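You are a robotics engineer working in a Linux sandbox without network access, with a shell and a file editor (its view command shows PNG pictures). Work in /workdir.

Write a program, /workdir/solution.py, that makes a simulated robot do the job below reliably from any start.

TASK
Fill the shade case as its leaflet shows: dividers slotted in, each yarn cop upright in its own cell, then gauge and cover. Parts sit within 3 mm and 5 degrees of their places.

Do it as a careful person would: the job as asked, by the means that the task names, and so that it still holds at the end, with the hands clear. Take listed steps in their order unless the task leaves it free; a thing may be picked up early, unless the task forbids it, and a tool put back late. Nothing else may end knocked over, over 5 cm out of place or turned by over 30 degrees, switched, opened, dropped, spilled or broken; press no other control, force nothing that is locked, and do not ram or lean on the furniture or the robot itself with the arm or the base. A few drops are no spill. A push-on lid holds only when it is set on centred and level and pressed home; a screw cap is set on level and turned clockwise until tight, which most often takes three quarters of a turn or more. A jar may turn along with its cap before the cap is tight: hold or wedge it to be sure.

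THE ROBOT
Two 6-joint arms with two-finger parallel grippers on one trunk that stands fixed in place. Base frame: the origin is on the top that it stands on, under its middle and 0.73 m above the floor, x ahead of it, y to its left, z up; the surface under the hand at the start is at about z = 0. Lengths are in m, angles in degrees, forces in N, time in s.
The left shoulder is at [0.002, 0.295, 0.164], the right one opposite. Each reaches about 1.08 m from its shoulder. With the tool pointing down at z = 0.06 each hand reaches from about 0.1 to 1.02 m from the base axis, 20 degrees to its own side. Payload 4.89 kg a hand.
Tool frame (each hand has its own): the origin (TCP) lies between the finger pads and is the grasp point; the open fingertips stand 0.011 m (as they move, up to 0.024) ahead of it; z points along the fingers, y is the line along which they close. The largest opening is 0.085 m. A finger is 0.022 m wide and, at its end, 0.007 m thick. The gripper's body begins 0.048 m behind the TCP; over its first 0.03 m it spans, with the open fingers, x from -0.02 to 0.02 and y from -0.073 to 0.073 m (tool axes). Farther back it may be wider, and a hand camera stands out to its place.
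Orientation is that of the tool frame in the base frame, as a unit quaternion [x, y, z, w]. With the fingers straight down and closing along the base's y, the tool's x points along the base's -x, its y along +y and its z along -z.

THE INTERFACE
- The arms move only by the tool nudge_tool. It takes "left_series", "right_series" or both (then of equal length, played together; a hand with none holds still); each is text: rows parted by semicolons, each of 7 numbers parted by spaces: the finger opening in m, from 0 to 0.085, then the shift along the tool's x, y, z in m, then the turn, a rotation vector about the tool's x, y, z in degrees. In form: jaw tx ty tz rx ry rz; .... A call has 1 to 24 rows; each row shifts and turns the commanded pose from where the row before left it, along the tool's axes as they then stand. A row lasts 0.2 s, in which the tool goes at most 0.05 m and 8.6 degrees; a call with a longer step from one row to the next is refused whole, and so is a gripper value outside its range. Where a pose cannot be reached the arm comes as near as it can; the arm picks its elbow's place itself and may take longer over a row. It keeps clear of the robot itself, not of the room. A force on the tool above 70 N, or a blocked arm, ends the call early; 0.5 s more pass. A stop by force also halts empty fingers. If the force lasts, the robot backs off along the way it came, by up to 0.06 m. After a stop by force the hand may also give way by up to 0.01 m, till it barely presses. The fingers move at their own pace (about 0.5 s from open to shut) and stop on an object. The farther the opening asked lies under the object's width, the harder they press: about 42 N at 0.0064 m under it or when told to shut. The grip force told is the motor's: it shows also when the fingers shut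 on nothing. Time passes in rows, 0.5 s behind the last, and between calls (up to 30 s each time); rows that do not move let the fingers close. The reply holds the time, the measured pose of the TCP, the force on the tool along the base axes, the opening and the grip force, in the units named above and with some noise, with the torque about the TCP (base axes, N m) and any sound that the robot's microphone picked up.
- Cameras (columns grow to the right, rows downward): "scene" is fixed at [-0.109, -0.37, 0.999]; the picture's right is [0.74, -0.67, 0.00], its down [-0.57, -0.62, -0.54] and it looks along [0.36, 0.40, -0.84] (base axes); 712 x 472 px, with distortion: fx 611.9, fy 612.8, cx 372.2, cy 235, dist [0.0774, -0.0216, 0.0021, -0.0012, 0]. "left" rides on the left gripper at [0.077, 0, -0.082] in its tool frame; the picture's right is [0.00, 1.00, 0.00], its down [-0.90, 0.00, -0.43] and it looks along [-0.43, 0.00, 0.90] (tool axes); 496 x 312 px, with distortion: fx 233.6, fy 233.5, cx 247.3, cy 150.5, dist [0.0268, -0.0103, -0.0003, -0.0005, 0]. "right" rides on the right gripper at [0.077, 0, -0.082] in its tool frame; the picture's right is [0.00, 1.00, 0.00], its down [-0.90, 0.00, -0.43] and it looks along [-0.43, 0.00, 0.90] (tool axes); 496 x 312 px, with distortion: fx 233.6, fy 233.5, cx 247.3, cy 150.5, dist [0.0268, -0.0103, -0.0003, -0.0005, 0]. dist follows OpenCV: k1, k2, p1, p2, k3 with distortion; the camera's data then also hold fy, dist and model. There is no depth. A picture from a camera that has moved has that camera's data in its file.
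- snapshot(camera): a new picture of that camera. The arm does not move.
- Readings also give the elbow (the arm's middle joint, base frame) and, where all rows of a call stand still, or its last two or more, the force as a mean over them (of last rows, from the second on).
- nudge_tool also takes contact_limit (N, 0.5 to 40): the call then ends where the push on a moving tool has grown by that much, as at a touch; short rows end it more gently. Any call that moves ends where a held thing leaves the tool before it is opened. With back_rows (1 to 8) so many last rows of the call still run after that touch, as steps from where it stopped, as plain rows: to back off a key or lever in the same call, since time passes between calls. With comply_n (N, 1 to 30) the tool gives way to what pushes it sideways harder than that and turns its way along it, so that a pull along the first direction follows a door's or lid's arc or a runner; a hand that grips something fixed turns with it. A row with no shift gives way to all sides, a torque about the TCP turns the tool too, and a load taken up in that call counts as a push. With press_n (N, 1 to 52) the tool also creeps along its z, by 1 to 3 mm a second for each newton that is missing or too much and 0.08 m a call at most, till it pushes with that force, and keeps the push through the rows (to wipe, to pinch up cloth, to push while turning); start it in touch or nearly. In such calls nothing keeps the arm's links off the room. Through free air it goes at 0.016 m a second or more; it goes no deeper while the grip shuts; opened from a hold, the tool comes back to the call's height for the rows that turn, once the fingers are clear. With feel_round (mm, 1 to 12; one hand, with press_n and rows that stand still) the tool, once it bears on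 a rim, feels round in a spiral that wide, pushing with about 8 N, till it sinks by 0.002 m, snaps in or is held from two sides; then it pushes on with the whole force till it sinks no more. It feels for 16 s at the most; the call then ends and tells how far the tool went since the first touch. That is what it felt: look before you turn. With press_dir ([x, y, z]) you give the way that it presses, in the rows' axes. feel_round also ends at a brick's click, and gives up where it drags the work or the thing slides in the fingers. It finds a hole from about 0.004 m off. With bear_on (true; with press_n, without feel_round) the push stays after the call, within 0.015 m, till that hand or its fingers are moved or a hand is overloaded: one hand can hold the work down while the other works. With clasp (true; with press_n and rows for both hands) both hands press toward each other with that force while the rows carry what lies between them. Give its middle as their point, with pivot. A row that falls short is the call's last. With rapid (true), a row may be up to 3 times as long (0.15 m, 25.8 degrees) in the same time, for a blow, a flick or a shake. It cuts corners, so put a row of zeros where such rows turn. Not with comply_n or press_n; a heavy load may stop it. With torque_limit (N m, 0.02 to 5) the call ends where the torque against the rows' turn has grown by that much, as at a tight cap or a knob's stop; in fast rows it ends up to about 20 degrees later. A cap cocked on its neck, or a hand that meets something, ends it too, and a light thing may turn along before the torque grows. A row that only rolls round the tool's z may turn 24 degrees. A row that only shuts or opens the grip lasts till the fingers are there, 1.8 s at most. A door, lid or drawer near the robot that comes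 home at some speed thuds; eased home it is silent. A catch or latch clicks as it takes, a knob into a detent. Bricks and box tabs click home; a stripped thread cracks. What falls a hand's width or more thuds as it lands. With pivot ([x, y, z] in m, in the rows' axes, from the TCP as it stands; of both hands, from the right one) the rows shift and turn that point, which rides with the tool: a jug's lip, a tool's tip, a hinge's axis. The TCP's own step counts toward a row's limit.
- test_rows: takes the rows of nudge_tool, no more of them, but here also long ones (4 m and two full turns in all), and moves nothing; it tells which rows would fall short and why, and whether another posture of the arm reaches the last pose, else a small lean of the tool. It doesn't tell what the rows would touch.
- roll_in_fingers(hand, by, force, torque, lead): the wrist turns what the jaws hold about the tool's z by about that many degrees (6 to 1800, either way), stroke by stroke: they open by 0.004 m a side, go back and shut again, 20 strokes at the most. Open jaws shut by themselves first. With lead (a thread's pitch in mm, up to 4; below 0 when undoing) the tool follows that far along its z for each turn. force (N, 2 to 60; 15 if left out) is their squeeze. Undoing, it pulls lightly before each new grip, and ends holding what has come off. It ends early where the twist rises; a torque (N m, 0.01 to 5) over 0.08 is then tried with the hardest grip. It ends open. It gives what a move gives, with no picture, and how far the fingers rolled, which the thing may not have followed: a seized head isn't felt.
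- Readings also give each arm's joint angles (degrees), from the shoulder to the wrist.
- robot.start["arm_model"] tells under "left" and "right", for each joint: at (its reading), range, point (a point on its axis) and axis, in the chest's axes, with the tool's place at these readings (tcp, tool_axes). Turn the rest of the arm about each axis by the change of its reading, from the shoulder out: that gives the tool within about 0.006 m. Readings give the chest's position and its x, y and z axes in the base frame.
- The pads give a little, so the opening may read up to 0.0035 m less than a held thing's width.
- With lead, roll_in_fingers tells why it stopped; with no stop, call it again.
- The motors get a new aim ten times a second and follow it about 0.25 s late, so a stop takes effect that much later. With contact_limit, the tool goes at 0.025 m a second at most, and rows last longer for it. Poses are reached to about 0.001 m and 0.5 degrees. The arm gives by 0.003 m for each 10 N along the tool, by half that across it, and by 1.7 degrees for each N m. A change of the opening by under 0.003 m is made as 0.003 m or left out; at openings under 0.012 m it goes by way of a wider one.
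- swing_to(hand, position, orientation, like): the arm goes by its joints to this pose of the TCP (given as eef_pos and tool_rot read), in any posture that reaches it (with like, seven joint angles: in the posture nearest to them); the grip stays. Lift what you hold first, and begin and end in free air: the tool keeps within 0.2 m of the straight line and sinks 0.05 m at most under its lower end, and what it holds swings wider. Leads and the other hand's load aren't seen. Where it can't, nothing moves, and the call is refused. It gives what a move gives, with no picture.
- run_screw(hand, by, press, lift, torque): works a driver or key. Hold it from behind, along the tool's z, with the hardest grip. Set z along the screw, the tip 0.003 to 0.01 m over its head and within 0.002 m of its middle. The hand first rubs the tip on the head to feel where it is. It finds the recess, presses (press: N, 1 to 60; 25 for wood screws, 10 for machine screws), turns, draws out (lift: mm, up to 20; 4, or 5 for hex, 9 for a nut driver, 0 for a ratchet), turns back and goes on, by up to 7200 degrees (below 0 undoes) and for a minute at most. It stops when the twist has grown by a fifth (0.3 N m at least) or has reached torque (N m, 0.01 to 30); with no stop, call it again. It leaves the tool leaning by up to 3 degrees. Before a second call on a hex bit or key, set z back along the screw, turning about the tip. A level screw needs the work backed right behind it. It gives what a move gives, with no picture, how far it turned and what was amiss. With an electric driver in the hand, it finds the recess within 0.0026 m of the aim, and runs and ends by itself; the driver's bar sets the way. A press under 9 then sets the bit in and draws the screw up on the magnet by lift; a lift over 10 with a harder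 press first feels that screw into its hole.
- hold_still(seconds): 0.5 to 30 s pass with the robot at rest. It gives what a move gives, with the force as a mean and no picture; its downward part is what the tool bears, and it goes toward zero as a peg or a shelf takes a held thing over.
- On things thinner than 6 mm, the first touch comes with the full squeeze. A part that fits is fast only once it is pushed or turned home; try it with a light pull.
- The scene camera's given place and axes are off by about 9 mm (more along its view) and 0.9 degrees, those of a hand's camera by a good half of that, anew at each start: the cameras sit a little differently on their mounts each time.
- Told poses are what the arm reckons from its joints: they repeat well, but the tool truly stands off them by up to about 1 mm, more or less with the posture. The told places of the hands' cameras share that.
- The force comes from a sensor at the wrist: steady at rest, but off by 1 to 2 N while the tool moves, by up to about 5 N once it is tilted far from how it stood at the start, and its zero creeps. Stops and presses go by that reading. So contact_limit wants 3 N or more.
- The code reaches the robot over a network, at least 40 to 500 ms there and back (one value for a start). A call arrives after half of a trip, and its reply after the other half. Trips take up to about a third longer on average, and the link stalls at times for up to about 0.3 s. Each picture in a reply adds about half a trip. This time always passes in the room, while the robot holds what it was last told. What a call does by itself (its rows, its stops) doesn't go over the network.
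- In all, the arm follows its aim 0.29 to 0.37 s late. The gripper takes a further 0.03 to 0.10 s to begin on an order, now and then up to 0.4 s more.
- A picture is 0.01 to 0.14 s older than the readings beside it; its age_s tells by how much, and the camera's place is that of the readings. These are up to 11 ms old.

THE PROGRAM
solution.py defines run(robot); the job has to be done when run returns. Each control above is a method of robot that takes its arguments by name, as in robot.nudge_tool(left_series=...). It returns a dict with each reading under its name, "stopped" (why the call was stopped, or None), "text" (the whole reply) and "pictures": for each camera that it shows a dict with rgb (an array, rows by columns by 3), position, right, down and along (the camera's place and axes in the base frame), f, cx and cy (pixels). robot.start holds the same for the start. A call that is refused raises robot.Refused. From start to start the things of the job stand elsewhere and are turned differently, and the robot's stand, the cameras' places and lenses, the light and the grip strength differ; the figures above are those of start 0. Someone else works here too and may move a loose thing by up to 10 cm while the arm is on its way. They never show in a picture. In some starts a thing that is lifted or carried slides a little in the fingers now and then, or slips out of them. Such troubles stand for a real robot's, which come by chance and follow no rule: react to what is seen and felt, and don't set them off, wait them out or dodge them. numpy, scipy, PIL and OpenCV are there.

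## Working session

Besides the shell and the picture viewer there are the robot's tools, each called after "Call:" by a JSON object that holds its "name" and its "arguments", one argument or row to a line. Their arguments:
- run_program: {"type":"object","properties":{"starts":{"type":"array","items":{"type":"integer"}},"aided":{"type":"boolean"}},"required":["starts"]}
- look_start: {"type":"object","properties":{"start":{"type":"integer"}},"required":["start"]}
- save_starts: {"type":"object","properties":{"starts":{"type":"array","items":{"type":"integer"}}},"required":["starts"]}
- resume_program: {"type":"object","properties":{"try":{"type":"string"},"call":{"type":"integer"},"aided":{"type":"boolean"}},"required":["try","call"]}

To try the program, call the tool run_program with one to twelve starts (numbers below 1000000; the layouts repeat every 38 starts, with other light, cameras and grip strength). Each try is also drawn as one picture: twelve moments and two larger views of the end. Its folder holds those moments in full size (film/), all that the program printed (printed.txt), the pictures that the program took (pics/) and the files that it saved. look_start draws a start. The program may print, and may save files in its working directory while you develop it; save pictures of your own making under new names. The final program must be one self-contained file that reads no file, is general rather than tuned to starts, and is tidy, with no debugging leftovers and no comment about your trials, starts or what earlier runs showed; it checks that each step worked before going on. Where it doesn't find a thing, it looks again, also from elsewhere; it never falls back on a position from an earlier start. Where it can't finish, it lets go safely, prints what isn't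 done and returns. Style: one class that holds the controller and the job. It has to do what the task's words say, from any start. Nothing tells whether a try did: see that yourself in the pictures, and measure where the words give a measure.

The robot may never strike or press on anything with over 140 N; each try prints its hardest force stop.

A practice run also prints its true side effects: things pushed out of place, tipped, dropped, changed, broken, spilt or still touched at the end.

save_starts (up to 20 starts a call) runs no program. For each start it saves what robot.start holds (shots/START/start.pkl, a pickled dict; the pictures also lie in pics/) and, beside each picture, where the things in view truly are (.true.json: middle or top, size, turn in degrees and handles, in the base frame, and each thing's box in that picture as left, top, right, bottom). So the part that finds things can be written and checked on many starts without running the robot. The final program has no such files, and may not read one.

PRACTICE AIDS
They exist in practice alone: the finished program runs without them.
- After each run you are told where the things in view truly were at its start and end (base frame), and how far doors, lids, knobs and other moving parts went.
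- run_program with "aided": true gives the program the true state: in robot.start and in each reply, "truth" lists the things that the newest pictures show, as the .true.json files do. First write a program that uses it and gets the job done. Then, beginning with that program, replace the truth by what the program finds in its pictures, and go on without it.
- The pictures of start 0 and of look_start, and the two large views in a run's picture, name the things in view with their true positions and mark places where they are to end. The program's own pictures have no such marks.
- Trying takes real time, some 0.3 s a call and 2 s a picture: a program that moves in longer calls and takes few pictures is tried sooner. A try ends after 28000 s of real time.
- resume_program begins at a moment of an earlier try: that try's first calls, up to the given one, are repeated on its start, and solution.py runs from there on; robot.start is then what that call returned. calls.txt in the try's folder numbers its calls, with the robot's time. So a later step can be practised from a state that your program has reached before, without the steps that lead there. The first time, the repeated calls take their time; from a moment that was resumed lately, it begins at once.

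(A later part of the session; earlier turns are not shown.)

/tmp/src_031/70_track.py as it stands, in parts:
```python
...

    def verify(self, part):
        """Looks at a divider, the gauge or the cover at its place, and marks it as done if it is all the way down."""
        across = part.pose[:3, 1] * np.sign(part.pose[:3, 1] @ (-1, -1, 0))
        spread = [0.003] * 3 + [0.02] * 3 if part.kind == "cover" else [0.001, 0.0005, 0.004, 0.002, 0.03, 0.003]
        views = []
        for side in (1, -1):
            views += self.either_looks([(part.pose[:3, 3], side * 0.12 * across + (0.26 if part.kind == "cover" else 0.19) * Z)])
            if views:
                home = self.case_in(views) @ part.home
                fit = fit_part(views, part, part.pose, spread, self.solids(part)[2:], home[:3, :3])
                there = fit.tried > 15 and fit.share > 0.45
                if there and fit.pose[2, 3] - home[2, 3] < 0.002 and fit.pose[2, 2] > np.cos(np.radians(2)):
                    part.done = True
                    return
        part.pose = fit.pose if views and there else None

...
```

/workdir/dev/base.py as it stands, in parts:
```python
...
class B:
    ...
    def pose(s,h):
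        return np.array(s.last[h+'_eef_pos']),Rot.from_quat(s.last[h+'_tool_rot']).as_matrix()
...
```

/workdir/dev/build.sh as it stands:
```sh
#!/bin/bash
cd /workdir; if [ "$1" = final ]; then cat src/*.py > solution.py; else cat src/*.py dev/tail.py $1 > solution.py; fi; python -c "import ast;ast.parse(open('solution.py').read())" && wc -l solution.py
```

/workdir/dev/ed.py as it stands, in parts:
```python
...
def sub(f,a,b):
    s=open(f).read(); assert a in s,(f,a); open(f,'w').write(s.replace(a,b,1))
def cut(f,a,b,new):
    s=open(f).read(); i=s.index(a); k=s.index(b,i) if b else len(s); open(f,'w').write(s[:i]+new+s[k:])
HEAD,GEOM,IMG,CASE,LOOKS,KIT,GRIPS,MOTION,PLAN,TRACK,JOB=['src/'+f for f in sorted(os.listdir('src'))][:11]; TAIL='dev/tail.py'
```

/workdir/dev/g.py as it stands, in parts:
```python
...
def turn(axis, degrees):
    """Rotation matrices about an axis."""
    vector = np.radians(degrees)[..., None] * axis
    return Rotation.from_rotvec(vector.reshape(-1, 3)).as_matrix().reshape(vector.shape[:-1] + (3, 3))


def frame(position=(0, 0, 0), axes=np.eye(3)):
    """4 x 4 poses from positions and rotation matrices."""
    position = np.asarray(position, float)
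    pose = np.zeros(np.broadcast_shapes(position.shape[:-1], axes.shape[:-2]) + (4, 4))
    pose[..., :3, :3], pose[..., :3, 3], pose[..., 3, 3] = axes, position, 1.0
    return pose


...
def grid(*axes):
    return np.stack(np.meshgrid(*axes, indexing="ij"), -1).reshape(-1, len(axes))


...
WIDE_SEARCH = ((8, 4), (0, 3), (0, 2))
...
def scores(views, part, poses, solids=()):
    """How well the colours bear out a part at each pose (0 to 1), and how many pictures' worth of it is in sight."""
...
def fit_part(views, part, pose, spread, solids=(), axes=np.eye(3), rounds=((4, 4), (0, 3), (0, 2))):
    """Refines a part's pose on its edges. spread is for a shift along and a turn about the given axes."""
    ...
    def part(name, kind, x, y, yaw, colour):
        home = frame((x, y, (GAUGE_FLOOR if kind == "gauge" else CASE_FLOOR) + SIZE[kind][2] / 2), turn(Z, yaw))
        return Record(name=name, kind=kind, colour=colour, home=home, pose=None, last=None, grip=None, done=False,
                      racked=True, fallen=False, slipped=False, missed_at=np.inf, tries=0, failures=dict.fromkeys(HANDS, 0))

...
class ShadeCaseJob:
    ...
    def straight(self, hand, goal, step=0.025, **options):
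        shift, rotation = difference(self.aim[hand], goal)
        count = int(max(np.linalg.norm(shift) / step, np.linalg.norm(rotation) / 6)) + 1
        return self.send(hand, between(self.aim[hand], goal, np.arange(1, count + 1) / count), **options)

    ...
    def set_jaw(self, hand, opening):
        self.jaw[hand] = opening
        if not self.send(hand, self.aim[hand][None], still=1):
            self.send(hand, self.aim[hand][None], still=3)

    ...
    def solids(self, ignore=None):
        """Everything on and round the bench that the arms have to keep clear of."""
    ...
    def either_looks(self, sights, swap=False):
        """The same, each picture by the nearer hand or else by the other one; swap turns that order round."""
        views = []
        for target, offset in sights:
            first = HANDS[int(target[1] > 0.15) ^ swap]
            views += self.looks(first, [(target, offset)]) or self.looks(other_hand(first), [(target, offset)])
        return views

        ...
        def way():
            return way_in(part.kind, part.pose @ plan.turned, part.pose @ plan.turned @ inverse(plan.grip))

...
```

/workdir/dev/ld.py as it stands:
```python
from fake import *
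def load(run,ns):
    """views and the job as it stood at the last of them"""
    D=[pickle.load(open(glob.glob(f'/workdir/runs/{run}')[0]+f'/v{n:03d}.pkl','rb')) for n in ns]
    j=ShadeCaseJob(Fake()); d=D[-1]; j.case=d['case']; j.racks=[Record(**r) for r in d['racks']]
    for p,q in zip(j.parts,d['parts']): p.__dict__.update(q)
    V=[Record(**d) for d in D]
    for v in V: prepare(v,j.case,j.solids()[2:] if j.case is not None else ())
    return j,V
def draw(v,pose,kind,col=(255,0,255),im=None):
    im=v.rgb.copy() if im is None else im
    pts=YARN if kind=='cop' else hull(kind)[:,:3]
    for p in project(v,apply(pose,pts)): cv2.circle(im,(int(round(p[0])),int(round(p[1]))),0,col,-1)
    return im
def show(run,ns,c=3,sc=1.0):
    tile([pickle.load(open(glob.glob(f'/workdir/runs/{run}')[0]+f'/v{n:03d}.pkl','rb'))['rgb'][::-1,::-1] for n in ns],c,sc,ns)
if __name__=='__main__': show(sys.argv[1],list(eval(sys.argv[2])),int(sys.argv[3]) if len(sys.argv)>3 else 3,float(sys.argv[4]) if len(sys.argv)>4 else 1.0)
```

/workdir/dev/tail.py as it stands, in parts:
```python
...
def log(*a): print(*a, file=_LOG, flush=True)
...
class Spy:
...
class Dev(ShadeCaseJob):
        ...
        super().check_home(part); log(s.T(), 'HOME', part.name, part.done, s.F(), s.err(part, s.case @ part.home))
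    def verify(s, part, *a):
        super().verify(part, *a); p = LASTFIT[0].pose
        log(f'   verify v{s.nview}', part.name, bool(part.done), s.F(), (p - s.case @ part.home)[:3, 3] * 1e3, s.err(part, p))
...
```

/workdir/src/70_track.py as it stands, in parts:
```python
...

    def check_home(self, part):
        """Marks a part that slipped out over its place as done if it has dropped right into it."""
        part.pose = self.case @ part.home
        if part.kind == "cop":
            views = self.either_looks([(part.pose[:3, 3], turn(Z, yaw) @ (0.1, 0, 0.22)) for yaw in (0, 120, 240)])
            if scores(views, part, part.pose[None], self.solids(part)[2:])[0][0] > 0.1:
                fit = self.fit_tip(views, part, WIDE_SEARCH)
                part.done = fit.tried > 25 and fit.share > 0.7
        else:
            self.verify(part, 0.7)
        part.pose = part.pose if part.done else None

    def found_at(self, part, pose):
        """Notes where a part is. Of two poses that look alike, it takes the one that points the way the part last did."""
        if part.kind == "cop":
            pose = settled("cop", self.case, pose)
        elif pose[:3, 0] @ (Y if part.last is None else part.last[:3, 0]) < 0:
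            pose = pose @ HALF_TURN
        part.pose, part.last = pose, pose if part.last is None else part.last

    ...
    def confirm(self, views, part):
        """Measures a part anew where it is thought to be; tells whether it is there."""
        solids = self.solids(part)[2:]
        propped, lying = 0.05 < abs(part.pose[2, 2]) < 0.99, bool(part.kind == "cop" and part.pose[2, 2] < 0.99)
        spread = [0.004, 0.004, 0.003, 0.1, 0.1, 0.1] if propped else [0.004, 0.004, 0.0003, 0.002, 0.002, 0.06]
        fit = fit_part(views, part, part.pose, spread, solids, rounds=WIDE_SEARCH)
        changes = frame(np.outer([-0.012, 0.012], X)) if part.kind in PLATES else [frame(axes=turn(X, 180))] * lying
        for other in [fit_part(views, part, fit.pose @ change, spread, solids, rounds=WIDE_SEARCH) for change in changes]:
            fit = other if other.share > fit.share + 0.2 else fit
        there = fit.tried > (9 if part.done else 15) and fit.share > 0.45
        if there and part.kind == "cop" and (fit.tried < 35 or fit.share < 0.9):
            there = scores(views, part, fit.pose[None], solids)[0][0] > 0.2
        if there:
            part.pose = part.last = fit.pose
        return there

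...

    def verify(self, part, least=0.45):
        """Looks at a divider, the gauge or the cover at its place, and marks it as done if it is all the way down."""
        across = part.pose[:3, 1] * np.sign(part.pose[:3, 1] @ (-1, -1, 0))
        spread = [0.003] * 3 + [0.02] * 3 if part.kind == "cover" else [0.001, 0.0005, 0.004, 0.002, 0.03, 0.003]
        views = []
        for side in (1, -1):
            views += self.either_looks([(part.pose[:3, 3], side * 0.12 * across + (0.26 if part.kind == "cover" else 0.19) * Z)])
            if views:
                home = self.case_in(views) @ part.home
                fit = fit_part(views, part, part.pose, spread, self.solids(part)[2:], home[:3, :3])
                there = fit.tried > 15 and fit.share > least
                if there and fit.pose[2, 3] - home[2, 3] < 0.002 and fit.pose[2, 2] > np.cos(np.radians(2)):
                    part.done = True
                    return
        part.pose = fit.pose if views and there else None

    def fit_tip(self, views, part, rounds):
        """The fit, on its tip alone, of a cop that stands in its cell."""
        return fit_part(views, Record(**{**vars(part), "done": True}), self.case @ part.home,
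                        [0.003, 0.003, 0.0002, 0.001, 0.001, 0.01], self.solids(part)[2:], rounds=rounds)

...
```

Call:
{"name": "run_program", "arguments": {
  "starts": [177,178,179,180,181,182],
  "aided": true
}}

```text
start 177: the program ran to its end; ended at 1064 s after 499 calls; force stops 0; side effects: none; picture: runs/041_start177/film.png
truly, at the start (base frame, m): long divider middle [0.225, 0.32, 0.026], turned -90.0 degrees; long divider middle [0.275, 0.32, 0.026], turned -90.0 degrees; short divider middle [0.42, -0.12, 0.026], turned 0.0 degrees; short divider middle [0.42, -0.16, 0.026], turned 0.0 degrees; short divider middle [0.42, -0.2, 0.026], turned 0.0 degrees; red yarn cop middle [0.312, -0.27, 0.044], turned 86.0 degrees; pink yarn cop middle [0.201, -0.019, 0.044], turned -159.0 degrees; orange yarn cop middle [0.378, -0.273, 0.044], turned -38.0 degrees; yellow yarn cop middle [0.45, -0.444, 0.018], turned -178.0 degrees; teal yarn cop middle [0.25, -0.333, 0.044], turned -139.0 degrees; blue yarn cop middle [0.222, -0.447, 0.018], turned 2.0 degrees; purple yarn cop middle [0.37, -0.36, 0.044], turned -155.0 degrees; white yarn cop middle [0.511, -0.359, 0.044], turned 169.0 degrees; grey yarn cop middle [0.508, -0.038, 0.044], turned 131.0 degrees; brown yarn cop middle [0.231, -0.185, 0.044], turned 176.0 degrees; black yarn cop middle [0.546, -0.214, 0.044], turned -140.0 degrees
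truly, at the end (base frame, m): long divider middle [0.329, 0.04, 0.032], turned -90.0 degrees; long divider middle [0.379, 0.04, 0.032], turned -90.0 degrees; short divider middle [0.354, 0.09, 0.032], turned 0.0 degrees; short divider middle [0.355, 0.04, 0.032], turned 0.0 degrees; short divider middle [0.354, -0.01, 0.037], turned 0.0 degrees; red yarn cop middle [0.312, -0.27, 0.044], turned 86.0 degrees; pink yarn cop middle [0.201, -0.019, 0.044], turned -159.0 degrees; orange yarn cop middle [0.378, -0.273, 0.044], turned -38.0 degrees; yellow yarn cop middle [0.45, -0.444, 0.018], turned -178.0 degrees; green yarn cop middle [0.129, -0.299, 0.018], turned 93.0 degrees; teal yarn cop middle [0.25, -0.333, 0.044], turned -139.0 degrees; blue yarn cop middle [0.222, -0.447, 0.018], turned 2.0 degrees; purple yarn cop middle [0.37, -0.36, 0.044], turned -155.0 degrees; white yarn cop middle [0.511, -0.359, 0.044], turned 169.0 degrees; grey yarn cop middle [0.508, -0.038, 0.044], turned 131.0 degrees; brown yarn cop middle [0.231, -0.185, 0.044], turned 176.0 degrees
Stopped: not found: right short divider.
Not done: right short divider, red cop, pink cop, orange cop, yellow cop, green cop, teal cop, blue cop, purple cop, white cop, grey cop, brown cop, black cop, gauge, cover.

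start 178: the program ran to its end; ended at 1176 s after 460 calls; force stops 0; side effects: none; picture: runs/041_start178/film.png
truly, at the start (base frame, m): long divider middle [0.225, 0.32, 0.026], turned -90.0 degrees; long divider middle [0.275, 0.32, 0.026], turned -90.0 degrees; short divider middle [0.42, -0.12, 0.026], turned 0.0 degrees; short divider middle [0.42, -0.16, 0.026], turned 0.0 degrees; short divider middle [0.42, -0.2, 0.026], turned 0.0 degrees; red yarn cop middle [0.318, -0.289, 0.044], turned -144.0 degrees; pink yarn cop middle [0.209, 0.078, 0.044], turned 151.0 degrees; orange yarn cop middle [0.135, -0.296, 0.018], turned -90.0 degrees; yellow yarn cop middle [0.414, -0.243, 0.044], turned 79.0 degrees; green yarn cop middle [0.235, -0.203, 0.044], turned 145.0 degrees; teal yarn cop middle [0.203, 0.003, 0.044], turned -171.0 degrees; blue yarn cop middle [0.217, -0.444, 0.018], turned -179.0 degrees; purple yarn cop middle [0.253, -0.269, 0.044], turned 167.0 degrees; white yarn cop middle [0.358, -0.449, 0.018], turned 177.0 degrees; grey yarn cop middle [0.514, 0.097, 0.044], turned 156.0 degrees; brown yarn cop middle [0.52, -0.345, 0.044], turned 104.0 degrees
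truly, at the end (base frame, m): long divider middle [0.33, 0.04, 0.032], turned -90.0 degrees; long divider middle [0.38, 0.04, 0.032], turned -90.0 degrees; short divider middle [0.42, -0.12, 0.026], turned 0.0 degrees; short divider middle [0.42, -0.16, 0.026], turned 0.0 degrees; short divider middle [0.354, 0.09, 0.035], turned 0.0 degrees; red yarn cop middle [0.318, -0.289, 0.044], turned -144.0 degrees; pink yarn cop middle [0.209, 0.078, 0.044], turned 151.0 degrees; orange yarn cop middle [0.135, -0.296, 0.018], turned -90.0 degrees; yellow yarn cop middle [0.414, -0.243, 0.044], turned 79.0 degrees; green yarn cop middle [0.235, -0.203, 0.044], turned 145.0 degrees; teal yarn cop middle [0.203, 0.003, 0.044], turned -171.0 degrees; blue yarn cop middle [0.217, -0.444, 0.018], turned -179.0 degrees; purple yarn cop middle [0.253, -0.269, 0.044], turned 167.0 degrees; white yarn cop middle [0.358, -0.449, 0.018], turned 177.0 degrees; grey yarn cop middle [0.514, 0.097, 0.044], turned 156.0 degrees; brown yarn cop middle [0.52, -0.345, 0.044], turned 104.0 degrees
Stopped: not found: left short divider.
Not done: left short divider, middle short divider, right short divider, red cop, pink cop, orange cop, yellow cop, green cop, teal cop, blue cop, purple cop, white cop, grey cop, brown cop, black cop, gauge, cover.

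start 179: the program ran to its end; ended at 749 s after 379 calls; force stops 0; side effects: none; picture: runs/041_start179/film.png
truly, at the start (base frame, m): long divider middle [0.225, 0.37, 0.026], turned -90.0 degrees; long divider middle [0.275, 0.37, 0.026], turned -90.0 degrees; short divider middle [0.42, -0.07, 0.026], turned 0.0 degrees; short divider middle [0.42, -0.11, 0.026], turned 0.0 degrees; short divider middle [0.42, -0.15, 0.026], turned 0.0 degrees; red yarn cop middle [0.123, -0.28, 0.018], turned -93.0 degrees; pink yarn cop middle [0.127, -0.211, 0.018], turned -93.0 degrees; orange yarn cop middle [0.126, -0.067, 0.018], turned 91.0 degrees; yellow yarn cop middle [0.513, -0.329, 0.044], turned 18.0 degrees; green yarn cop middle [0.536, -0.149, 0.044], turned -3.0 degrees; teal yarn cop middle [0.494, 0.083, 0.044], turned -37.0 degrees; blue yarn cop middle [0.369, -0.299, 0.044], turned -39.0 degrees; purple yarn cop middle [0.209, -0.132, 0.044], turned 47.0 degrees; white yarn cop middle [0.473, -0.272, 0.044], turned 175.0 degrees; grey yarn cop middle [0.189, 0.214, 0.044], turned -6.0 degrees; brown yarn cop middle [0.401, -0.217, 0.044], turned 87.0 degrees
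truly, at the end (base frame, m): long divider middle [0.329, 0.09, 0.032], turned -90.0 degrees; long divider middle [0.379, 0.09, 0.032], turned -90.0 degrees; short divider middle [0.354, 0.041, 0.032], turned 0.0 degrees; short divider middle [0.354, 0.09, 0.032], turned 0.0 degrees; short divider middle [0.354, 0.14, 0.032], turned 0.0 degrees; red yarn cop middle [0.123, -0.28, 0.018], turned -93.0 degrees; pink yarn cop middle [0.127, -0.211, 0.018], turned -93.0 degrees; orange yarn cop middle [0.126, -0.067, 0.018], turned 91.0 degrees; yellow yarn cop middle [0.513, -0.329, 0.044], turned 18.0 degrees; green yarn cop middle [0.536, -0.149, 0.044], turned -3.0 degrees; teal yarn cop middle [0.494, 0.083, 0.044], turned -37.0 degrees; blue yarn cop middle [0.369, -0.299, 0.044], turned -39.0 degrees; purple yarn cop middle [0.209, -0.132, 0.044], turned 47.0 degrees; white yarn cop middle [0.473, -0.272, 0.044], turned 175.0 degrees; grey yarn cop middle [0.189, 0.214, 0.044], turned -6.0 degrees; brown yarn cop middle [0.401, -0.217, 0.044], turned 87.0 degrees
Stopped: enough.
Not done: red cop, pink cop, orange cop, yellow cop, green cop, teal cop, blue cop, purple cop, white cop, grey cop, brown cop, black cop, gauge, cover.

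start 180: the program ran to its end; ended at 1137 s after 552 calls; force stops 0; side effects: none; picture: runs/041_start180/film.png
truly, at the start (base frame, m): long divider middle [0.225, 0.32, 0.026], turned -90.0 degrees; long divider middle [0.275, 0.32, 0.026], turned -90.0 degrees; short divider middle [0.42, -0.12, 0.026], turned 0.0 degrees; short divider middle [0.42, -0.16, 0.026], turned 0.0 degrees; short divider middle [0.42, -0.2, 0.026], turned 0.0 degrees; red yarn cop middle [0.304, -0.324, 0.044], turned 43.0 degrees; pink yarn cop middle [0.227, -0.26, 0.044], turned 7.0 degrees; orange yarn cop middle [0.194, 0.085, 0.044], turned 156.0 degrees; yellow yarn cop middle [0.333, -0.25, 0.044], turned -41.0 degrees; green yarn cop middle [0.213, -0.386, 0.044], turned 5.0 degrees; teal yarn cop middle [0.122, -0.175, 0.018], turned 86.0 degrees; blue yarn cop middle [0.19, -0.023, 0.044], turned -141.0 degrees; purple yarn cop middle [0.496, -0.038, 0.044], turned -150.0 degrees; white yarn cop middle [0.534, -0.24, 0.044], turned 99.0 degrees; grey yarn cop middle [0.491, -0.337, 0.044], turned -137.0 degrees; brown yarn cop middle [0.329, -0.446, 0.018], turned 1.0 degrees
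truly, at the end (base frame, m): long divider middle [0.331, 0.04, 0.032], turned -90.0 degrees; long divider middle [0.381, 0.04, 0.032], turned -90.0 degrees; short divider middle [0.355, 0.09, 0.032], turned 0.0 degrees; short divider middle [0.356, 0.04, 0.032], turned 180.0 degrees; short divider middle [0.356, -0.01, 0.032], turned 0.0 degrees; red yarn cop middle [0.304, -0.324, 0.044], turned 43.0 degrees; pink yarn cop middle [0.227, -0.26, 0.044], turned 7.0 degrees; orange yarn cop middle [0.194, 0.085, 0.044], turned 156.0 degrees; yellow yarn cop middle [0.333, -0.25, 0.044], turned -41.0 degrees; green yarn cop middle [0.213, -0.386, 0.044], turned 5.0 degrees; teal yarn cop middle [0.122, -0.175, 0.018], turned 86.0 degrees; blue yarn cop middle [0.19, -0.023, 0.044], turned -140.0 degrees; purple yarn cop middle [0.496, -0.038, 0.044], turned -150.0 degrees; white yarn cop middle [0.534, -0.24, 0.044], turned 99.0 degrees; grey yarn cop middle [0.491, -0.337, 0.044], turned -137.0 degrees; brown yarn cop middle [0.329, -0.446, 0.018], turned 1.0 degrees
Stopped: enough.
Not done: red cop, pink cop, orange cop, yellow cop, green cop, teal cop, blue cop, purple cop, white cop, grey cop, brown cop, black cop, gauge, cover.

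start 181: the program ran to its end; ended at 621 s after 304 calls; force stops 0; side effects: none; picture: runs/041_start181/film.png
truly, at the start (base frame, m): long divider middle [0.225, 0.32, 0.026], turned -90.0 degrees; long divider middle [0.275, 0.32, 0.026], turned -90.0 degrees; short divider middle [0.42, -0.12, 0.026], turned 0.0 degrees; short divider middle [0.42, -0.16, 0.026], turned 0.0 degrees; short divider middle [0.42, -0.2, 0.026], turned 0.0 degrees; red yarn cop middle [0.222, -0.232, 0.044], turned -110.0 degrees; pink yarn cop middle [0.2, -0.047, 0.044], turned -86.0 degrees; orange yarn cop middle [0.26, -0.363, 0.044], turned 81.0 degrees; yellow yarn cop middle [0.491, 0.008, 0.044], turned 93.0 degrees; green yarn cop middle [0.377, -0.342, 0.044], turned 175.0 degrees; teal yarn cop middle [0.5, -0.058, 0.044], turned -94.0 degrees; blue yarn cop middle [0.193, 0.033, 0.044], turned -118.0 degrees; purple yarn cop middle [0.198, -0.455, 0.018], turned -179.0 degrees; white yarn cop middle [0.388, -0.45, 0.018], turned 177.0 degrees; grey yarn cop middle [0.405, -0.28, 0.044], turned 12.0 degrees; brown yarn cop middle [0.48, -0.453, 0.018], turned -5.0 degrees
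truly, at the end (base frame, m): long divider middle [0.329, 0.04, 0.032], turned -90.0 degrees; long divider middle [0.379, 0.04, 0.032], turned -90.0 degrees; short divider middle [0.354, 0.09, 0.032], turned 0.0 degrees; short divider middle [0.355, 0.04, 0.032], turned 0.0 degrees; short divider middle [0.354, -0.01, 0.032], turned 0.0 degrees; red yarn cop middle [0.222, -0.232, 0.044], turned -110.0 degrees; pink yarn cop middle [0.2, -0.047, 0.044], turned -86.0 degrees; orange yarn cop middle [0.26, -0.363, 0.044], turned 81.0 degrees; yellow yarn cop middle [0.491, 0.008, 0.044], turned 93.0 degrees; green yarn cop middle [0.377, -0.342, 0.044], turned 175.0 degrees; teal yarn cop middle [0.5, -0.058, 0.044], turned -94.0 degrees; blue yarn cop middle [0.193, 0.033, 0.044], turned -118.0 degrees; purple yarn cop middle [0.198, -0.455, 0.018], turned -179.0 degrees; white yarn cop middle [0.388, -0.45, 0.018], turned 177.0 degrees; grey yarn cop middle [0.405, -0.28, 0.044], turned 12.0 degrees; brown yarn cop middle [0.48, -0.453, 0.018], turned -5.0 degrees
Stopped: enough.
Not done: red cop, pink cop, orange cop, yellow cop, green cop, teal cop, blue cop, purple cop, white cop, grey cop, brown cop, black cop, gauge, cover.

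start 182: the program ran to its end; ended at 648 s after 300 calls; force stops 0; side effects: none; picture: runs/041_start182/film.png
truly, at the start (base frame, m): long divider middle [0.225, 0.37, 0.026], turned -90.0 degrees; long divider middle [0.275, 0.37, 0.026], turned -90.0 degrees; short divider middle [0.42, -0.07, 0.026], turned 0.0 degrees; short divider middle [0.42, -0.11, 0.026], turned 0.0 degrees; short divider middle [0.42, -0.15, 0.026], turned 0.0 degrees; red yarn cop middle [0.436, -0.23, 0.044], turned -55.0 degrees; pink yarn cop middle [0.51, 0.039, 0.044], turned -7.0 degrees; orange yarn cop middle [0.362, -0.204, 0.044], turned -155.0 degrees; yellow yarn cop middle [0.505, -0.39, 0.018], turned 178.0 degrees; teal yarn cop middle [0.551, -0.196, 0.044], turned -2.0 degrees; blue yarn cop middle [0.134, 0.091, 0.018], turned 92.0 degrees; white yarn cop middle [0.443, -0.322, 0.044], turned -156.0 degrees; grey yarn cop middle [0.27, -0.084, 0.044], turned -157.0 degrees; brown yarn cop middle [0.374, -0.39, 0.018], turned 1.0 degrees; black yarn cop middle [0.082, -0.197, 0.035], turned -124.0 degrees; brass wraps gauge middle [0.33, 0.39, 0.032], turned -90.0 degrees
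truly, at the end (base frame, m): long divider middle [0.329, 0.09, 0.032], turned -90.0 degrees; long divider middle [0.379, 0.09, 0.032], turned -90.0 degrees; short divider middle [0.354, 0.14, 0.032], turned 0.0 degrees; short divider middle [0.354, 0.041, 0.032], turned 0.0 degrees; short divider middle [0.354, 0.091, 0.032], turned 0.0 degrees; red yarn cop middle [0.436, -0.23, 0.044], turned -55.0 degrees; pink yarn cop middle [0.51, 0.039, 0.044], turned -7.0 degrees; orange yarn cop middle [0.362, -0.204, 0.044], turned -155.0 degrees; yellow yarn cop middle [0.505, -0.39, 0.018], turned 178.0 degrees; green yarn cop middle [0.254, -0.329, 0.044], turned -35.0 degrees; teal yarn cop middle [0.551, -0.196, 0.044], turned -2.0 degrees; blue yarn cop middle [0.134, 0.091, 0.018], turned 92.0 degrees; purple yarn cop middle [0.127, -0.13, 0.018], turned 90.0 degrees; white yarn cop middle [0.443, -0.322, 0.044], turned -156.0 degrees; grey yarn cop middle [0.27, -0.084, 0.044], turned -157.0 degrees; brown yarn cop middle [0.374, -0.39, 0.018], turned 1.0 degrees
Stopped: enough.
Not done: red cop, pink cop, orange cop, yellow cop, green cop, teal cop, blue cop, purple cop, white cop, grey cop, brown cop, black cop, gauge, cover.
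```

```bash
cd /workdir/dev; for s in 177 178 179 180 181 182; do echo == $s; grep -v '      \.\|grip v\|pick None\|AUDIT\|identify.*missing: \[.[lrmbf]\|LOST\|PLAN' ../runs/041_start$s/log.txt | awk '/DROPPED/{f=1} f' | cut -c1-150 | head -34; done
```

```text
== 177
[95 194s] DROPPED back long divider
   slot False calls 38 [-1.1 -2.  37.3]
   verify v23 back long divider True sh0.96/68 [ 0.3 -0.6 -1.1] err[ 0.6 -0.5 -0.3] tilt0/0
[98 200s] HOME back long divider True sh0.96/68 err[0.4 0.1 0.8] tilt0/0
   confirm v24 front long divider True sh1.00/68 moved [ 0.9 -0.6  0.1] err[ 0.6 -0.8 -0. ] tilt0/0
   pick right w4.0 lean0
[133 259s] DROPPED front long divider
   slot False calls 33 [ 1.1 -6.4 25.9]
   verify v26 front long divider True sh0.93/68 [ 0.4  0.  -0.4] err[ 0.8 -0.8  0.3] tilt0/0
[145 285s] HOME front long divider True sh0.93/68 err[ 0.4 -0.8  0.8] tilt0/0
   confirm v27 left short divider True sh1.00/56 moved [-0.2 -0.2  0.1] err[-0.2 -0.8 -0.1] tilt0/0
   pick right w4.0 lean0
[182 342s] DROPPED left short divider
   slot False calls 26 [-2.6  0.2 62.2]
   verify v29 left short divider True sh0.93/56 [-0.1  0.1 -0.6] err[ 1.4 -0.7  0.1] tilt0/1
[185 347s] HOME left short divider True sh0.93/56 err[ 1.4 -0.8  0.8] tilt0/0
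   confirm v30 middle short divider True sh1.00/56 moved [-0.2 -0.2  0.1] err[-0.1 -1.   0.1] tilt0/0
   pick right w4.0 lean-0
[215 394s] DROPPED middle short divider
   slot False calls 31 [-9.2  4.2 31.9]
   verify v32 middle short divider True sh0.93/56 [-0.3  0.3 -0.4] err[ 0.1 -0.6  0.3] tilt0/0
[230 430s] HOME middle short divider True sh0.93/56 err[ 0.4 -0.8  0.8] tilt0/0
   confirm v33 right short divider True sh1.00/56 moved [-0.5 -0.2  0. ] err[-0.5 -1.  -0. ] tilt0/0
   pick right w4.0 lean0
[262 481s] DROPPED right short divider
   slot False calls 31 [-9.   4.5 32.2]
   verify v36 right short divider False sh0.93/112 [ 0.1 -0.3  4.7] err[ 1.4 -1.1  0.4] tilt2/2
[276 518s] HOME right short divider False sh0.93/112 err[ 1.3 -0.8 -4.2] tilt2/0
[295 555s] FALLEN v37-45 right short divider ['m0.43', 'm0.40', 'c0.22'] [418.6 -10.4  35. ] err[64.6 -0.4 -2. ] tilt2/4 cpu11
   confirm v46 right short divider False sh0.40/92 moved [0. 0. 0.] err[64.6 -0.4 -2. ] tilt2/4
[315 598s] FALLEN v47-55 right short divider ['m0.32', 'm0.39', 'c0.02'] None  cpu10
[334 640s] FALLEN v56-64 right short divider ['m0.26', 'm0.43', 'c0.03'] None  cpu11
[354 688s] FALLEN v65-73 right short divider ['m0.29', 'm0.45', 'c0.03'] None  cpu10
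[373 731s] FALLEN v74-82 right short divider ['m0.29', 'm0.44', 'c0.02'] None  cpu11
== 178
[95 226s] DROPPED back long divider
   slot False calls 38 [-0.5 -0.5 33.3]
   verify v23 back long divider True sh0.99/68 [ 0.3 -0.7 -1.4] err[ 0.6  0.2 -0.7] tilt0/0
[98 233s] HOME back long divider True sh0.99/68 err[0.3 0.8 0.7] tilt0/0
   confirm v24 front long divider True sh1.00/68 moved [ 0.3 -0.5 -0. ] err[-0.3  0.  -0.1] tilt0/0
   pick right w4.1 lean0
[128 290s] DROPPED front long divider
   slot False calls 30 [-3.7 -8.6 31.8]
   verify v27 front long divider False sh0.93/136 [-0.7 -0.3  4.3] err[-0.4  0.8  0. ] tilt3/3
[144 340s] HOME front long divider False sh0.93/136 err[ 0.3  1.1 -4.3] tilt3/0
[163 381s] FALLEN v28-36 front long divider ['m0.36', 'm0.44', 'c0.30'] [329.7  39.4  36.8] err[-0.3  0.4 -0.2] tilt3/3 cpu10
   confirm v37 front long divider True sh0.68/95 moved [ 0.1  1.3 -0.1] err[-0.2  1.7 -0.3] tilt3/3
   pick right w4.1 lean-0
   slot True calls 35 [-0.6 -0.8 -1.3]
   verify v39 front long divider True sh0.91/68 [-0.5 -1.  -0.7] err[-0.2  0.1  0. ] tilt0/0
   confirm v40 left short divider True sh1.00/56 moved [0.1 0.  0. ] err[ 0.1 -0.4 -0.5] tilt0/0
   pick right w4.1 lean0
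[256 571s] DROPPED left short divider
   slot False calls 32 [-1.7 -0.2 56.3]
   verify v43 left short divider False sh0.93/112 [-0.   0.2  3.3] err[1.5 0.1 1. ] tilt3/3
[261 584s] HOME left short divider False sh0.93/112 err[ 1.6 -0.  -2.3] tilt3/0
[280 627s] FALLEN v44-52 left short divider ['m0.34', 'm0.34', 'c0.04'] None  cpu9
[299 675s] FALLEN v53-61 left short divider ['m0.24', 'm0.26', 'c0.05'] None  cpu9
[320 734s] FALLEN v62-70 left short divider ['m0.37', 'm0.31', 'c0.05'] None  cpu8
   SHORT travel<look<<genexpr><looks  left [ -98.   286.6 -347. ] q [  47.   -5.   91.   87.  148. -126.] F [-1.1, -0.6, 0.9]
   travel failed right [331 768s]
[340 791s] FALLEN v71-79 left short divider ['m0.38', 'm0.35', 'c0.03'] None  cpu9
[348 817s] FALLEN v80-82 left short divider ['m0.03'] None  cpu3
[391 962s] FALLEN v83-96 left short divider ['m0.24', 'm0.06', 'c0.02'] None  cpu7
[413 1024s] FALLEN v97-104 left short divider ['m0.13'] None  cpu3
[448 1129s] FALLEN v105-117 left short divider ['m0.35', 'm0.39', 'c0.05'] None  cpu11
[460 1176s] END ['left short divider', 'middle short divider', 'right short divider', 'red cop', 'pink cop', 'orange cop', 'yellow cop', 'green cop', 
== 179
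[158 334s] DROPPED front long divider
   slot False calls 30 [-0.7 -1.4 28. ]
   verify v34 front long divider True sh1.00/68 [ 0.4 -0.9 -1.9] err[ 1.   1.6 -2.6] tilt0/0
[163 351s] HOME front long divider True sh1.00/68 err[ 0.6  2.5 -0.7] tilt0/0
   confirm v35 left short divider True sh0.93/56 moved [-0.   0.5 -0. ] err[ 0.1  1.  -0.4] tilt0/0
   pick right w4.0 lean-0
[185 385s] DROPPED left short divider
   slot False calls 13 [ 4.6  0.3 36.4]
   verify v38 left short divider False sh0.18/112 [0.8 0.1 3.1] err[ -2.4   2.6 -17.6] tilt10/3
[192 407s] HOME left short divider False sh0.18/112 err[ -3.2   2.4 -20.7] tilt10/0
[211 443s] FALLEN v39-47 left short divider ['m0.41', 'm0.40', 'c0.38'] [357.3 140.7  50.7] err[-0.7  1.7 -1.3] tilt10/10 cpu9
   confirm v48 left short divider True sh0.72/95 moved [ 0.2 -0.1 -0.3] err[-0.5  1.5 -1.6] tilt10/10
   pick right w4.0 lean-0
   slot True calls 35 [-0.9 -0.1 -1.1]
   verify v50 left short divider True sh0.93/56 [-0.7 -0.1 -0.6] err[ 0.1  1.3 -1.3] tilt0/0
   confirm v51 middle short divider True sh0.93/56 moved [ 0.1  0.6 -0. ] err[-0.1  1.  -0.5] tilt0/0
   pick right w4.0 lean0
   slot True calls 37 [-0.7 -0.3  0.3]
   verify v53 middle short divider True sh0.98/56 [-1.1 -0.  -0.6] err[-0.5  1.4 -1.3] tilt0/0
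   confirm v54 right short divider True sh1.00/56 moved [-0.1  0.3 -0.1] err[-0.2  1.  -0.7] tilt0/0
   pick right w4.0 lean-0
   slot True calls 36 [-0.6  0.4 -0.1]
   verify v56 right short divider True sh0.93/56 [-0.4  0.9 -0.4] err[ 0.1  1.3 -1.1] tilt0/0
[379 749s] END ['red cop', 'pink cop', 'orange cop', 'yellow cop', 'green cop', 'teal cop', 'blue cop', 'purple cop', 'white cop', 'grey cop', 'brown 
== 180
[76 167s] DROPPED back long divider
   slot False calls 30 [-3.9 -8.3 32.4]
   verify v23 back long divider True sh0.90/68 [ 0.4  0.  -0.4] err[ 0.5  2.2 -0.4] tilt0/0
[90 207s] HOME back long divider True sh0.90/68 err[0.2 2.2 0. ] tilt0/0
   confirm v24 front long divider True sh1.00/68 moved [ 0.1  1.9 -0.1] err[-0.3  0.8 -1.1] tilt0/0
   pick right w4.0 lean-0
   slot True calls 36 [ 0.  -0.8 -1. ]
   verify v26 front long divider True sh0.99/68 [ 0.5 -1.  -1.4] err[ 0.7  1.4 -1.4] tilt0/0
   confirm v27 left short divider True sh0.93/56 moved [ 0.6  0.5 -0.1] err[ 0.6  1.1 -0.3] tilt0/0
   pick right w4.0 lean-0
[165 337s] DROPPED left short divider
   slot False calls 28 [-8.1  3.  33.7]
   verify v30 left short divider False sh0.25/112 [0.9 0.  4.5] err[  0.3   1.3 -15.4] tilt10/3
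[185 388s] HOME left short divider False sh0.25/112 err[ -0.6   1.3 -20. ] tilt10/0
[203 423s] FALLEN v31-39 left short divider ['m0.40', 'm0.45', 'c0.35'] [357.3  91.4  51.8] err[ 1.3  1.4 -0.2] tilt10/9 cpu9
   confirm v40 left short divider True sh0.66/95 moved [-0.9 -0.1 -0.5] err[ 0.4  1.3 -0.7] tilt10/8
   pick right w4.0 lean0
   slot True calls 35 [-0.5  0.6 -0.7]
   verify v42 left short divider True sh0.91/56 [-0.9  0.9 -1. ] err[ 0.5  1.2 -0.9] tilt0/0
   confirm v43 middle short divider True sh1.00/56 moved [ 0.5  0.7 -0.1] err[ 0.4  1.3 -0.4] tilt0/0
   pick right w4.0 lean0
[289 576s] DROPPED middle short divider
   slot False calls 34 [-5.3  6.8 32.8]
   verify v46 middle short divider False sh0.21/112 [-0.9  0.1  4.6] err[  0.3   1.5 -15.3] tilt6/0
[305 621s] HOME middle short divider False sh0.21/112 err[  1.2   1.3 -20. ] tilt6/0
[323 656s] FALLEN v47-55 middle short divider ['m0.42', 'm0.46', 'c0.23'] [296.8  41.7  45.7] err[-57.2   1.7  -6.3] tilt6/173 cpu10
   confirm v56 middle short divider True sh0.47/72 moved [ 0.1 -1.7  0. ] err[-57.1   0.1  -6.3] tilt6/173
   pick left w4.0 lean180
   LEVEL [ 0. -0.  1.]
[345 722s] HANDOVER left right
   slot False calls 26 [-8.   3.  32.9]
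   LEVEL [ 0.   0.  -0.1]
   slot False calls 26 [-8.6  3.2 32.3]
   LEVEL [0.  0.  0.1]
== 181
[93 206s] DROPPED back long divider
   slot False calls 36 [-0.4 -1.7 42.1]
   verify v23 back long divider True sh0.82/68 [ 0.4  0.  -0.6] err[ 1.2  0.9 -0.9] tilt0/0
[96 212s] HOME back long divider True sh0.82/68 err[ 0.8  0.8 -0.3] tilt0/0
   confirm v24 front long divider True sh1.00/68 moved [-0.2 -1.4 -0.2] err[ 0.8 -0.6 -0.6] tilt0/0
   pick right w4.1 lean-0
[122 257s] DROPPED front long divider
   slot False calls 30 [-3.7 -8.  31.8]
   verify v26 front long divider True sh0.99/68 [ 0.4 -0.1 -1.5] err[ 1.3 -0.1 -1.8] tilt0/0
[138 301s] HOME front long divider True sh0.99/68 err[ 0.8  0.  -0.3] tilt0/0
   confirm v27 left short divider True sh1.00/56 moved [-0.5  0.3 -0.1] err[ 0.2 -0.4 -0.7] tilt0/0
   pick right w4.1 lean0
   slot True calls 38 [-3.1  0.6 -0.8]
   verify v29 left short divider True sh0.93/56 [-2.1  0.4 -0.8] err[-0.2  0.4 -1.1] tilt0/0
   confirm v30 middle short divider True sh1.00/56 moved [-0.4  0.2  0.1] err[ 0.2 -0.5 -0.5] tilt0/0
   pick right w4.1 lean0
[227 455s] DROPPED middle short divider
   slot False calls 31 [-8.7  4.5 32.4]
   verify v32 middle short divider True sh0.93/56 [ 0.2  0.2 -0.8] err[ 1.   0.1 -1.1] tilt0/0
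[238 487s] HOME middle short divider True sh0.93/56 err[ 0.8 -0.1 -0.3] tilt0/0
   confirm v33 right short divider True sh1.00/56 moved [ 0.1  0.3 -0.1] err[ 0.3 -0.4 -0.5] tilt0/0
   pick right w4.1 lean0
   slot True calls 38 [-3.5  0.3 -0.2]
   verify v35 right short divider True sh0.93/56 [-2.3  0.4 -1. ] err[-0.7  0.3 -1.3] tilt0/0
[304 621s] END ['red cop', 'pink cop', 'orange cop', 'yellow cop', 'green cop', 'teal cop', 'blue cop', 'purple cop', 'white cop', 'grey cop', 'brown 
== 182
[138 309s] DROPPED front long divider
   slot False calls 30 [-0.9 -0.4 27.1]
   verify v26 front long divider True sh1.00/68 [ 0.6 -0.8 -1.1] err[ 0.7  0.3 -0.3] tilt0/0
[143 326s] HOME front long divider True sh1.00/68 err[0.1 1.2 0.7] tilt0/0
   confirm v27 left short divider True sh1.00/56 moved [ 0.1 -0.6 -0.1] err[-0.3 -0.4  0.3] tilt0/0
   pick right w3.8 lean0
[187 412s] DROPPED left short divider
   slot False calls 33 [-0.8 -0.1 46.5]
   verify v29 left short divider True sh0.98/53 [ 0.7  0.2 -0.1] err[0.9 0.3 0.6] tilt0/0
[190 418s] HOME left short divider True sh0.98/53 err[0.1 0.1 0.7] tilt0/0
   confirm v30 middle short divider True sh1.00/56 moved [ 0.3 -0.3 -0.1] err[ 0.  -0.3  0.1] tilt0/0
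   pick right w3.8 lean0
   slot True calls 34 [-0.6  0.3 -0.5]
   verify v32 middle short divider True sh0.98/53 [0.1 0.6 0.4] err[ 1.1 -0.3  1.1] tilt0/0
   confirm v33 right short divider True sh1.00/56 moved [ 0.2 -0.6 -0.1] err[ 0.1 -0.5  0.2] tilt0/0
   pick right w3.8 lean0
   slot True calls 34 [-0.4  0.3 -0.6]
   verify v35 right short divider True sh1.00/52 [-0.1  0.6  0.1] err[ 0.9 -0.3  0.9] tilt0/0
[300 648s] END ['red cop', 'pink cop', 'orange cop', 'yellow cop', 'green cop', 'teal cop', 'blue cop', 'purple cop', 'white cop', 'grey cop', 'brown 
```

```bash
cd /workdir/dev; cat > /tmp/t4.py <<'EOF'
from ld import *
import time
def best(j,V,part):
    home=j.case@part.home; solids=j.solids(part)[2:]
    rise,tilt=grid([0,0.007,0.014,0.021,0.028],[-10,-5,0,5,10]).T
    fits=[fit_part(V,part,s,[0.002,0.0007,0.004,0.01,0.04,0.005],solids,home[:3,:3]) for s in home@frame(rise[:,None]*Z,turn(Y,tilt))]
    fits.sort(key=lambda f:-f.share); return fits,home
for run,name,ns in (('041_start177','right short',[37,38,39]),('041_start177','right short',[47,48,49]),('041_start178','front long',[28,29,30]),('041_start178','left short',[44,45,46]),
    ('041_start179','left short',[39,40,41]),('041_start180','left short',[31,32,33]),('041_start180','middle short',[47,48,49]),('039_start164','right short',[46,47,48]),
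    ('041_start178','middle short',[44,45,46]),('041_start178','right short',[44,45,46]),('041_start178','left short',[28,29,30]),('041_start180','right short',[47,48,49]),('041_start180','gauge',[47,48,49]),('041_start180','cover',[47,48,49])):
    j,V=load(run,ns); part=[p for p in j.parts if p.name.startswith(name)][0]; part.pose=None; part.fallen=False
    t0=time.time(); fits,home=best(j,V,part); f=fits[0]
    T=[t for v in V for t in v.truth if name.split()[-1] in t['name']]
    t=min(T,key=lambda t:np.linalg.norm(f.pose[:3,3]-t['centre'])) if T else None
    print(run,name,f'{f.share:.2f}/{f.tried}',(f.pose-home)[:3,3]*1e3,round(np.degrees(np.arccos(f.pose[2,2])),1),t and ((f.pose[:3,3]-t['centre'])*1e3,t['tilt']),[round(g.share,2) for g in fits[1:6]],round(time.time()-t0,1))
EOF
./pd /tmp/t4.py
```

```text
041_start177 right short 1.00/168 [-1.  -0.1  4.7] 2.2 (array([ 0.3, -0.9,  0.5]), 2) [np.float64(1.0), np.float64(1.0), np.float64(1.0), np.float64(1.0), np.float64(1.0)] 0.9
041_start177 right short 0.96/168 [-0.9 -0.3  4.5] 2.4 (array([ 0.4, -1.1,  0.2]), 2) [np.float64(0.96), np.float64(0.96), np.float64(0.96), np.float64(0.96), np.float64(0.95)] 0.9
041_start178 front long 0.97/204 [-0.7 -0.4  4.1] 2.8 (array([-0.4,  0.7, -0.2]), 3) [np.float64(0.97), np.float64(0.97), np.float64(0.97), np.float64(0.97), np.float64(0.96)] 0.9
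041_start178 left short 0.95/168 [-1.3  0.2  3.1] 2.6 (array([0.3, 0.1, 0.8]), 3) [np.float64(0.94), np.float64(0.93), np.float64(0.93), np.float64(0.93), np.float64(0.93)] 1.0
041_start179 left short 0.99/168 [ 3.  -0.3 19.7] 9.6 (array([-0.2,  2.1, -1. ]), 10) [np.float64(0.98), np.float64(0.98), np.float64(0.98), np.float64(0.98), np.float64(0.97)] 1.0
041_start180 left short 0.95/168 [ 1.2  0.  19.2] 9.3 (array([ 0.7,  1.3, -0.7]), 10) [np.float64(0.95), np.float64(0.95), np.float64(0.95), np.float64(0.95), np.float64(0.95)] 1.0
041_start180 middle short 0.95/168 [-0.8 -0.4 19.6] 6.1 (array([ 0.3,  0.9, -0.4]), 6) [np.float64(0.95), np.float64(0.95), np.float64(0.95), np.float64(0.95), np.float64(0.95)] 0.9
039_start164 right short 0.93/168 [-0.2  0.1 -0. ] 0.3 (array([-1.1,  0.1, -0. ]), 0) [np.float64(0.93), np.float64(0.93), np.float64(0.93), np.float64(0.93), np.float64(0.93)] 0.9
041_start178 middle short 0.16/168 [-0.6 -0.1 17.2] 3.0 (array([  0.7, -50.2,  14.9]), 3) [np.float64(0.14), np.float64(0.14), np.float64(0.12), np.float64(0.11), np.float64(0.11)] 0.8
041_start178 right short 0.15/146 [ 1.7 -0.1  5.6] 5.2 (array([   2.7, -100.2,    3.3]), 3) [np.float64(0.15), np.float64(0.1), np.float64(0.1), np.float64(0.09), np.float64(0.09)] 0.8
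041_start178 left short 0.17/168 [ 3.3 -0.6 27.5] 1.5 (array([-61.2, 209.4,  34.2]), 0) [np.float64(0.15), np.float64(0.12), np.float64(0.11), np.float64(0.11), np.float64(0.11)] 0.8
041_start180 right short 0.12/168 [ 0.9 -0.2 28.8] 1.0 (array([  1.8, -48.9,   8.8]), 6) [np.float64(0.11), np.float64(0.11), np.float64(0.1), np.float64(0.1), np.float64(0.1)] 0.9
041_start180 gauge 0.46/140 [-1.5  0.2 25.9] 3.0 None [np.float64(0.45), np.float64(0.44), np.float64(0.44), np.float64(0.43), np.float64(0.43)] 1.0
041_start180 cover 0.19/518 [ 1.5 -1.1  0.7] 11.8 None [np.float64(0.19), np.float64(0.19), np.float64(0.19), np.float64(0.18), np.float64(0.17)] 1.9
```

```bash
cd /workdir; cat > /tmp/e.py <<'EOF'
from ed import *
cut(TRACK, '    def check_home(self, part):', '    def found_at(self', '''    def check_home(self, part):
        """Looks whether a part that slipped out over its place has dropped into it, all or part of the way."""
        home, solids = self.case @ part.home, self.solids()[2:]
        views = self.either_looks([(home[:3, 3], turn(Z, yaw) @ (0.1, 0, 0.22)) for yaw in (20, 140, 260)])
        if part.kind == "cop" and scores(views, part, home[None], solids)[0][0] > 0.1:
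            fit = self.fit_tip(views, part, WIDE_SEARCH)
            if fit.tried > 25 and fit.share > 0.7:
                part.pose, part.done = home, True
        elif part.kind != "cop" and views:
            rises, tilts = grid(np.arange(0, 0.03, 0.007), np.arange(-10, 11, 5)).T
            fit = max((fit_part(views, part, start, [0.002, 0.0007, 0.004, 0.01, 0.04, 0.005], solids, home[:3, :3])
                       for start in home @ frame(np.outer(rises, Z), turn(Y, tilts))), key=lambda fit: fit.share)
            if fit.tried > 40 and fit.share > 0.7:
                self.found_at(part, fit.pose)
                self.verify(part)

''')
sub(TRACK, 'def verify(self, part, least=0.45):', 'def verify(self, part):')
sub(TRACK, 'fit.share > least', 'fit.share > 0.45')
EOF
dev/pd /tmp/e.py; cat dev/ed.py; sed -n 38,85p src/70_track.py
```

```text
import os; os.chdir('/workdir')
def sub(f,a,b):
    s=open(f).read(); assert a in s,(f,a); open(f,'w').write(s.replace(a,b,1))
def cut(f,a,b,new):
    s=open(f).read(); i=s.index(a); k=s.index(b,i) if b else len(s); open(f,'w').write(s[:i]+new+s[k:])
HEAD,GEOM,IMG,CASE,LOOKS,KIT,GRIPS,MOTION,PLAN,TRACK,JOB=['src/'+f for f in sorted(os.listdir('src'))][:11]; TAIL='dev/tail.py'
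        """Looks, from more and more places, for the parts whose places are not known."""
        for part in self.parts:
            if part.slipped and np.linalg.norm((self.case @ part.home - part.last)[:2, 3]) < 0.07:
                self.check_home(part)
            part.slipped = False
        for attempt in range(8):
            missing = [part for part in self.parts if part.pose is None]
            if not missing:
                return
            if missing[0].last is not None and attempt < 5:
                spots, reach = [missing[0].last[:3, 3] * [1, 1, 0]] * 3, 0.14 + 0.04 * attempt
            else:
                spots = grid(*np.linspace(BENCH[::2], BENCH[1::2], 7)[1::2].T, [0]) + self.case[:3, 3]
                reach = 0.2
            views = self.either_looks([(spot + self.random.normal(0, 0.015 * min(attempt, 3), 3) * [1, 1, 0] + 0.03 * Z,
                                        turn(Z, 120 * number + 70 * attempt) @ (0.11, 0, 0.25 + 0.02 * min(attempt, 3)))
                                       for number, spot in enumerate(spots)], attempt % 3 == 2)
            if views:
                area = np.stack([np.min(spots, 0)[:2] - reach, np.max(spots, 0)[:2] + reach], 1).ravel()
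                self.identify(views, area, attempt > 0)
                for part in missing:
                    if part.pose is None and part.kind != "cop" and (attempt > 1 or not part.racked):
                        self.find_fallen(views, part, area + [-0.15, 0.15] * 2)
        missing = [part.name for part in self.parts if part.pose is None]
        if missing:
            raise Unfinished("not found: " + ", ".join(missing))

    def check_home(self, part):
        """Looks whether a part that slipped out over its place has dropped into it, all or part of the way."""
        home, solids = self.case @ part.home, self.solids()[2:]
        views = self.either_looks([(home[:3, 3], turn(Z, yaw) @ (0.1, 0, 0.22)) for yaw in (20, 140, 260)])
        if part.kind == "cop" and scores(views, part, home[None], solids)[0][0] > 0.1:
            fit = self.fit_tip(views, part, WIDE_SEARCH)
            if fit.tried > 25 and fit.share > 0.7:
                part.pose, part.done = home, True
        elif part.kind != "cop" and views:
            rises, tilts = grid(np.arange(0, 0.03, 0.007), np.arange(-10, 11, 5)).T
            fit = max((fit_part(views, part, start, [0.002, 0.0007, 0.004, 0.01, 0.04, 0.005], solids, home[:3, :3])
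                       for start in home @ frame(np.outer(rises, Z), turn(Y, tilts))), key=lambda fit: fit.share)
            if fit.tried > 40 and fit.share > 0.7:
                self.found_at(part, fit.pose)
                self.verify(part)

    def found_at(self, part, pose):
        """Notes where a part is. Of two poses that look alike, it takes the one that points the way the part last did."""
        if part.kind == "cop":
            pose = settled("cop", self.case, pose)
        elif pose[:3, 0] @ (Y if part.last is None else part.last[:3, 0]) < 0:
```

```bash
cd /workdir; cat > dev/x_slot.py <<'EOF'


class Slip(Dev):
    armed = {}
    def drop(s, hand, p, jaw):
        del s.armed[p.name]
        s.set_jaw(hand, jaw); s.straight(hand, frame(0.035 * Z) @ s.aim[hand]); s.set_jaw(hand, 0)
        log(s.T(), 'DROPPED', p.name)
    def wrench(s, hand):
        p = s.held[hand]
        if p and s.verbose and p.name in s.armed:
            s.armed[p.name] -= 1
            if s.armed[p.name] <= 0: s.drop(hand, p, 0.014)
        return super().wrench(hand)
    def seat_cover(s, hand, way):
        p = s.held[hand]
        if p.name in s.armed:
            s.straight(hand, frame(s.armed[p.name] * 0.0025 * Z) @ way[2], 0.01, contact_limit=4); s.drop(hand, p, 0.05); return False
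        return super().seat_cover(hand, way)
    def advance(s, part):
        if part.kind == 'cop': part.done = True
        else: super().advance(part)
    def true_up(s): s.trued = True
def MAKE(robot):
    j = Slip(Spy(robot)); luck = np.random.default_rng(int(robot.start['pictures']['scene']['rgb'].sum()))
    j.armed = {p.name: int(luck.integers(3, 26)) for p in j.parts[:5] if luck.random() < 0.5}
    j.armed.update({'gauge': int(luck.integers(2, 18)), 'cover': int(luck.integers(3, 26))})
    return j
EOF
sed -i 's/def verify(s, part, \*a):/def verify(s, part):/; s/super().verify(part, \*a)/super().verify(part)/' dev/tail.py; dev/build.sh dev/x_slot.py
```

```text
2250 solution.py
```

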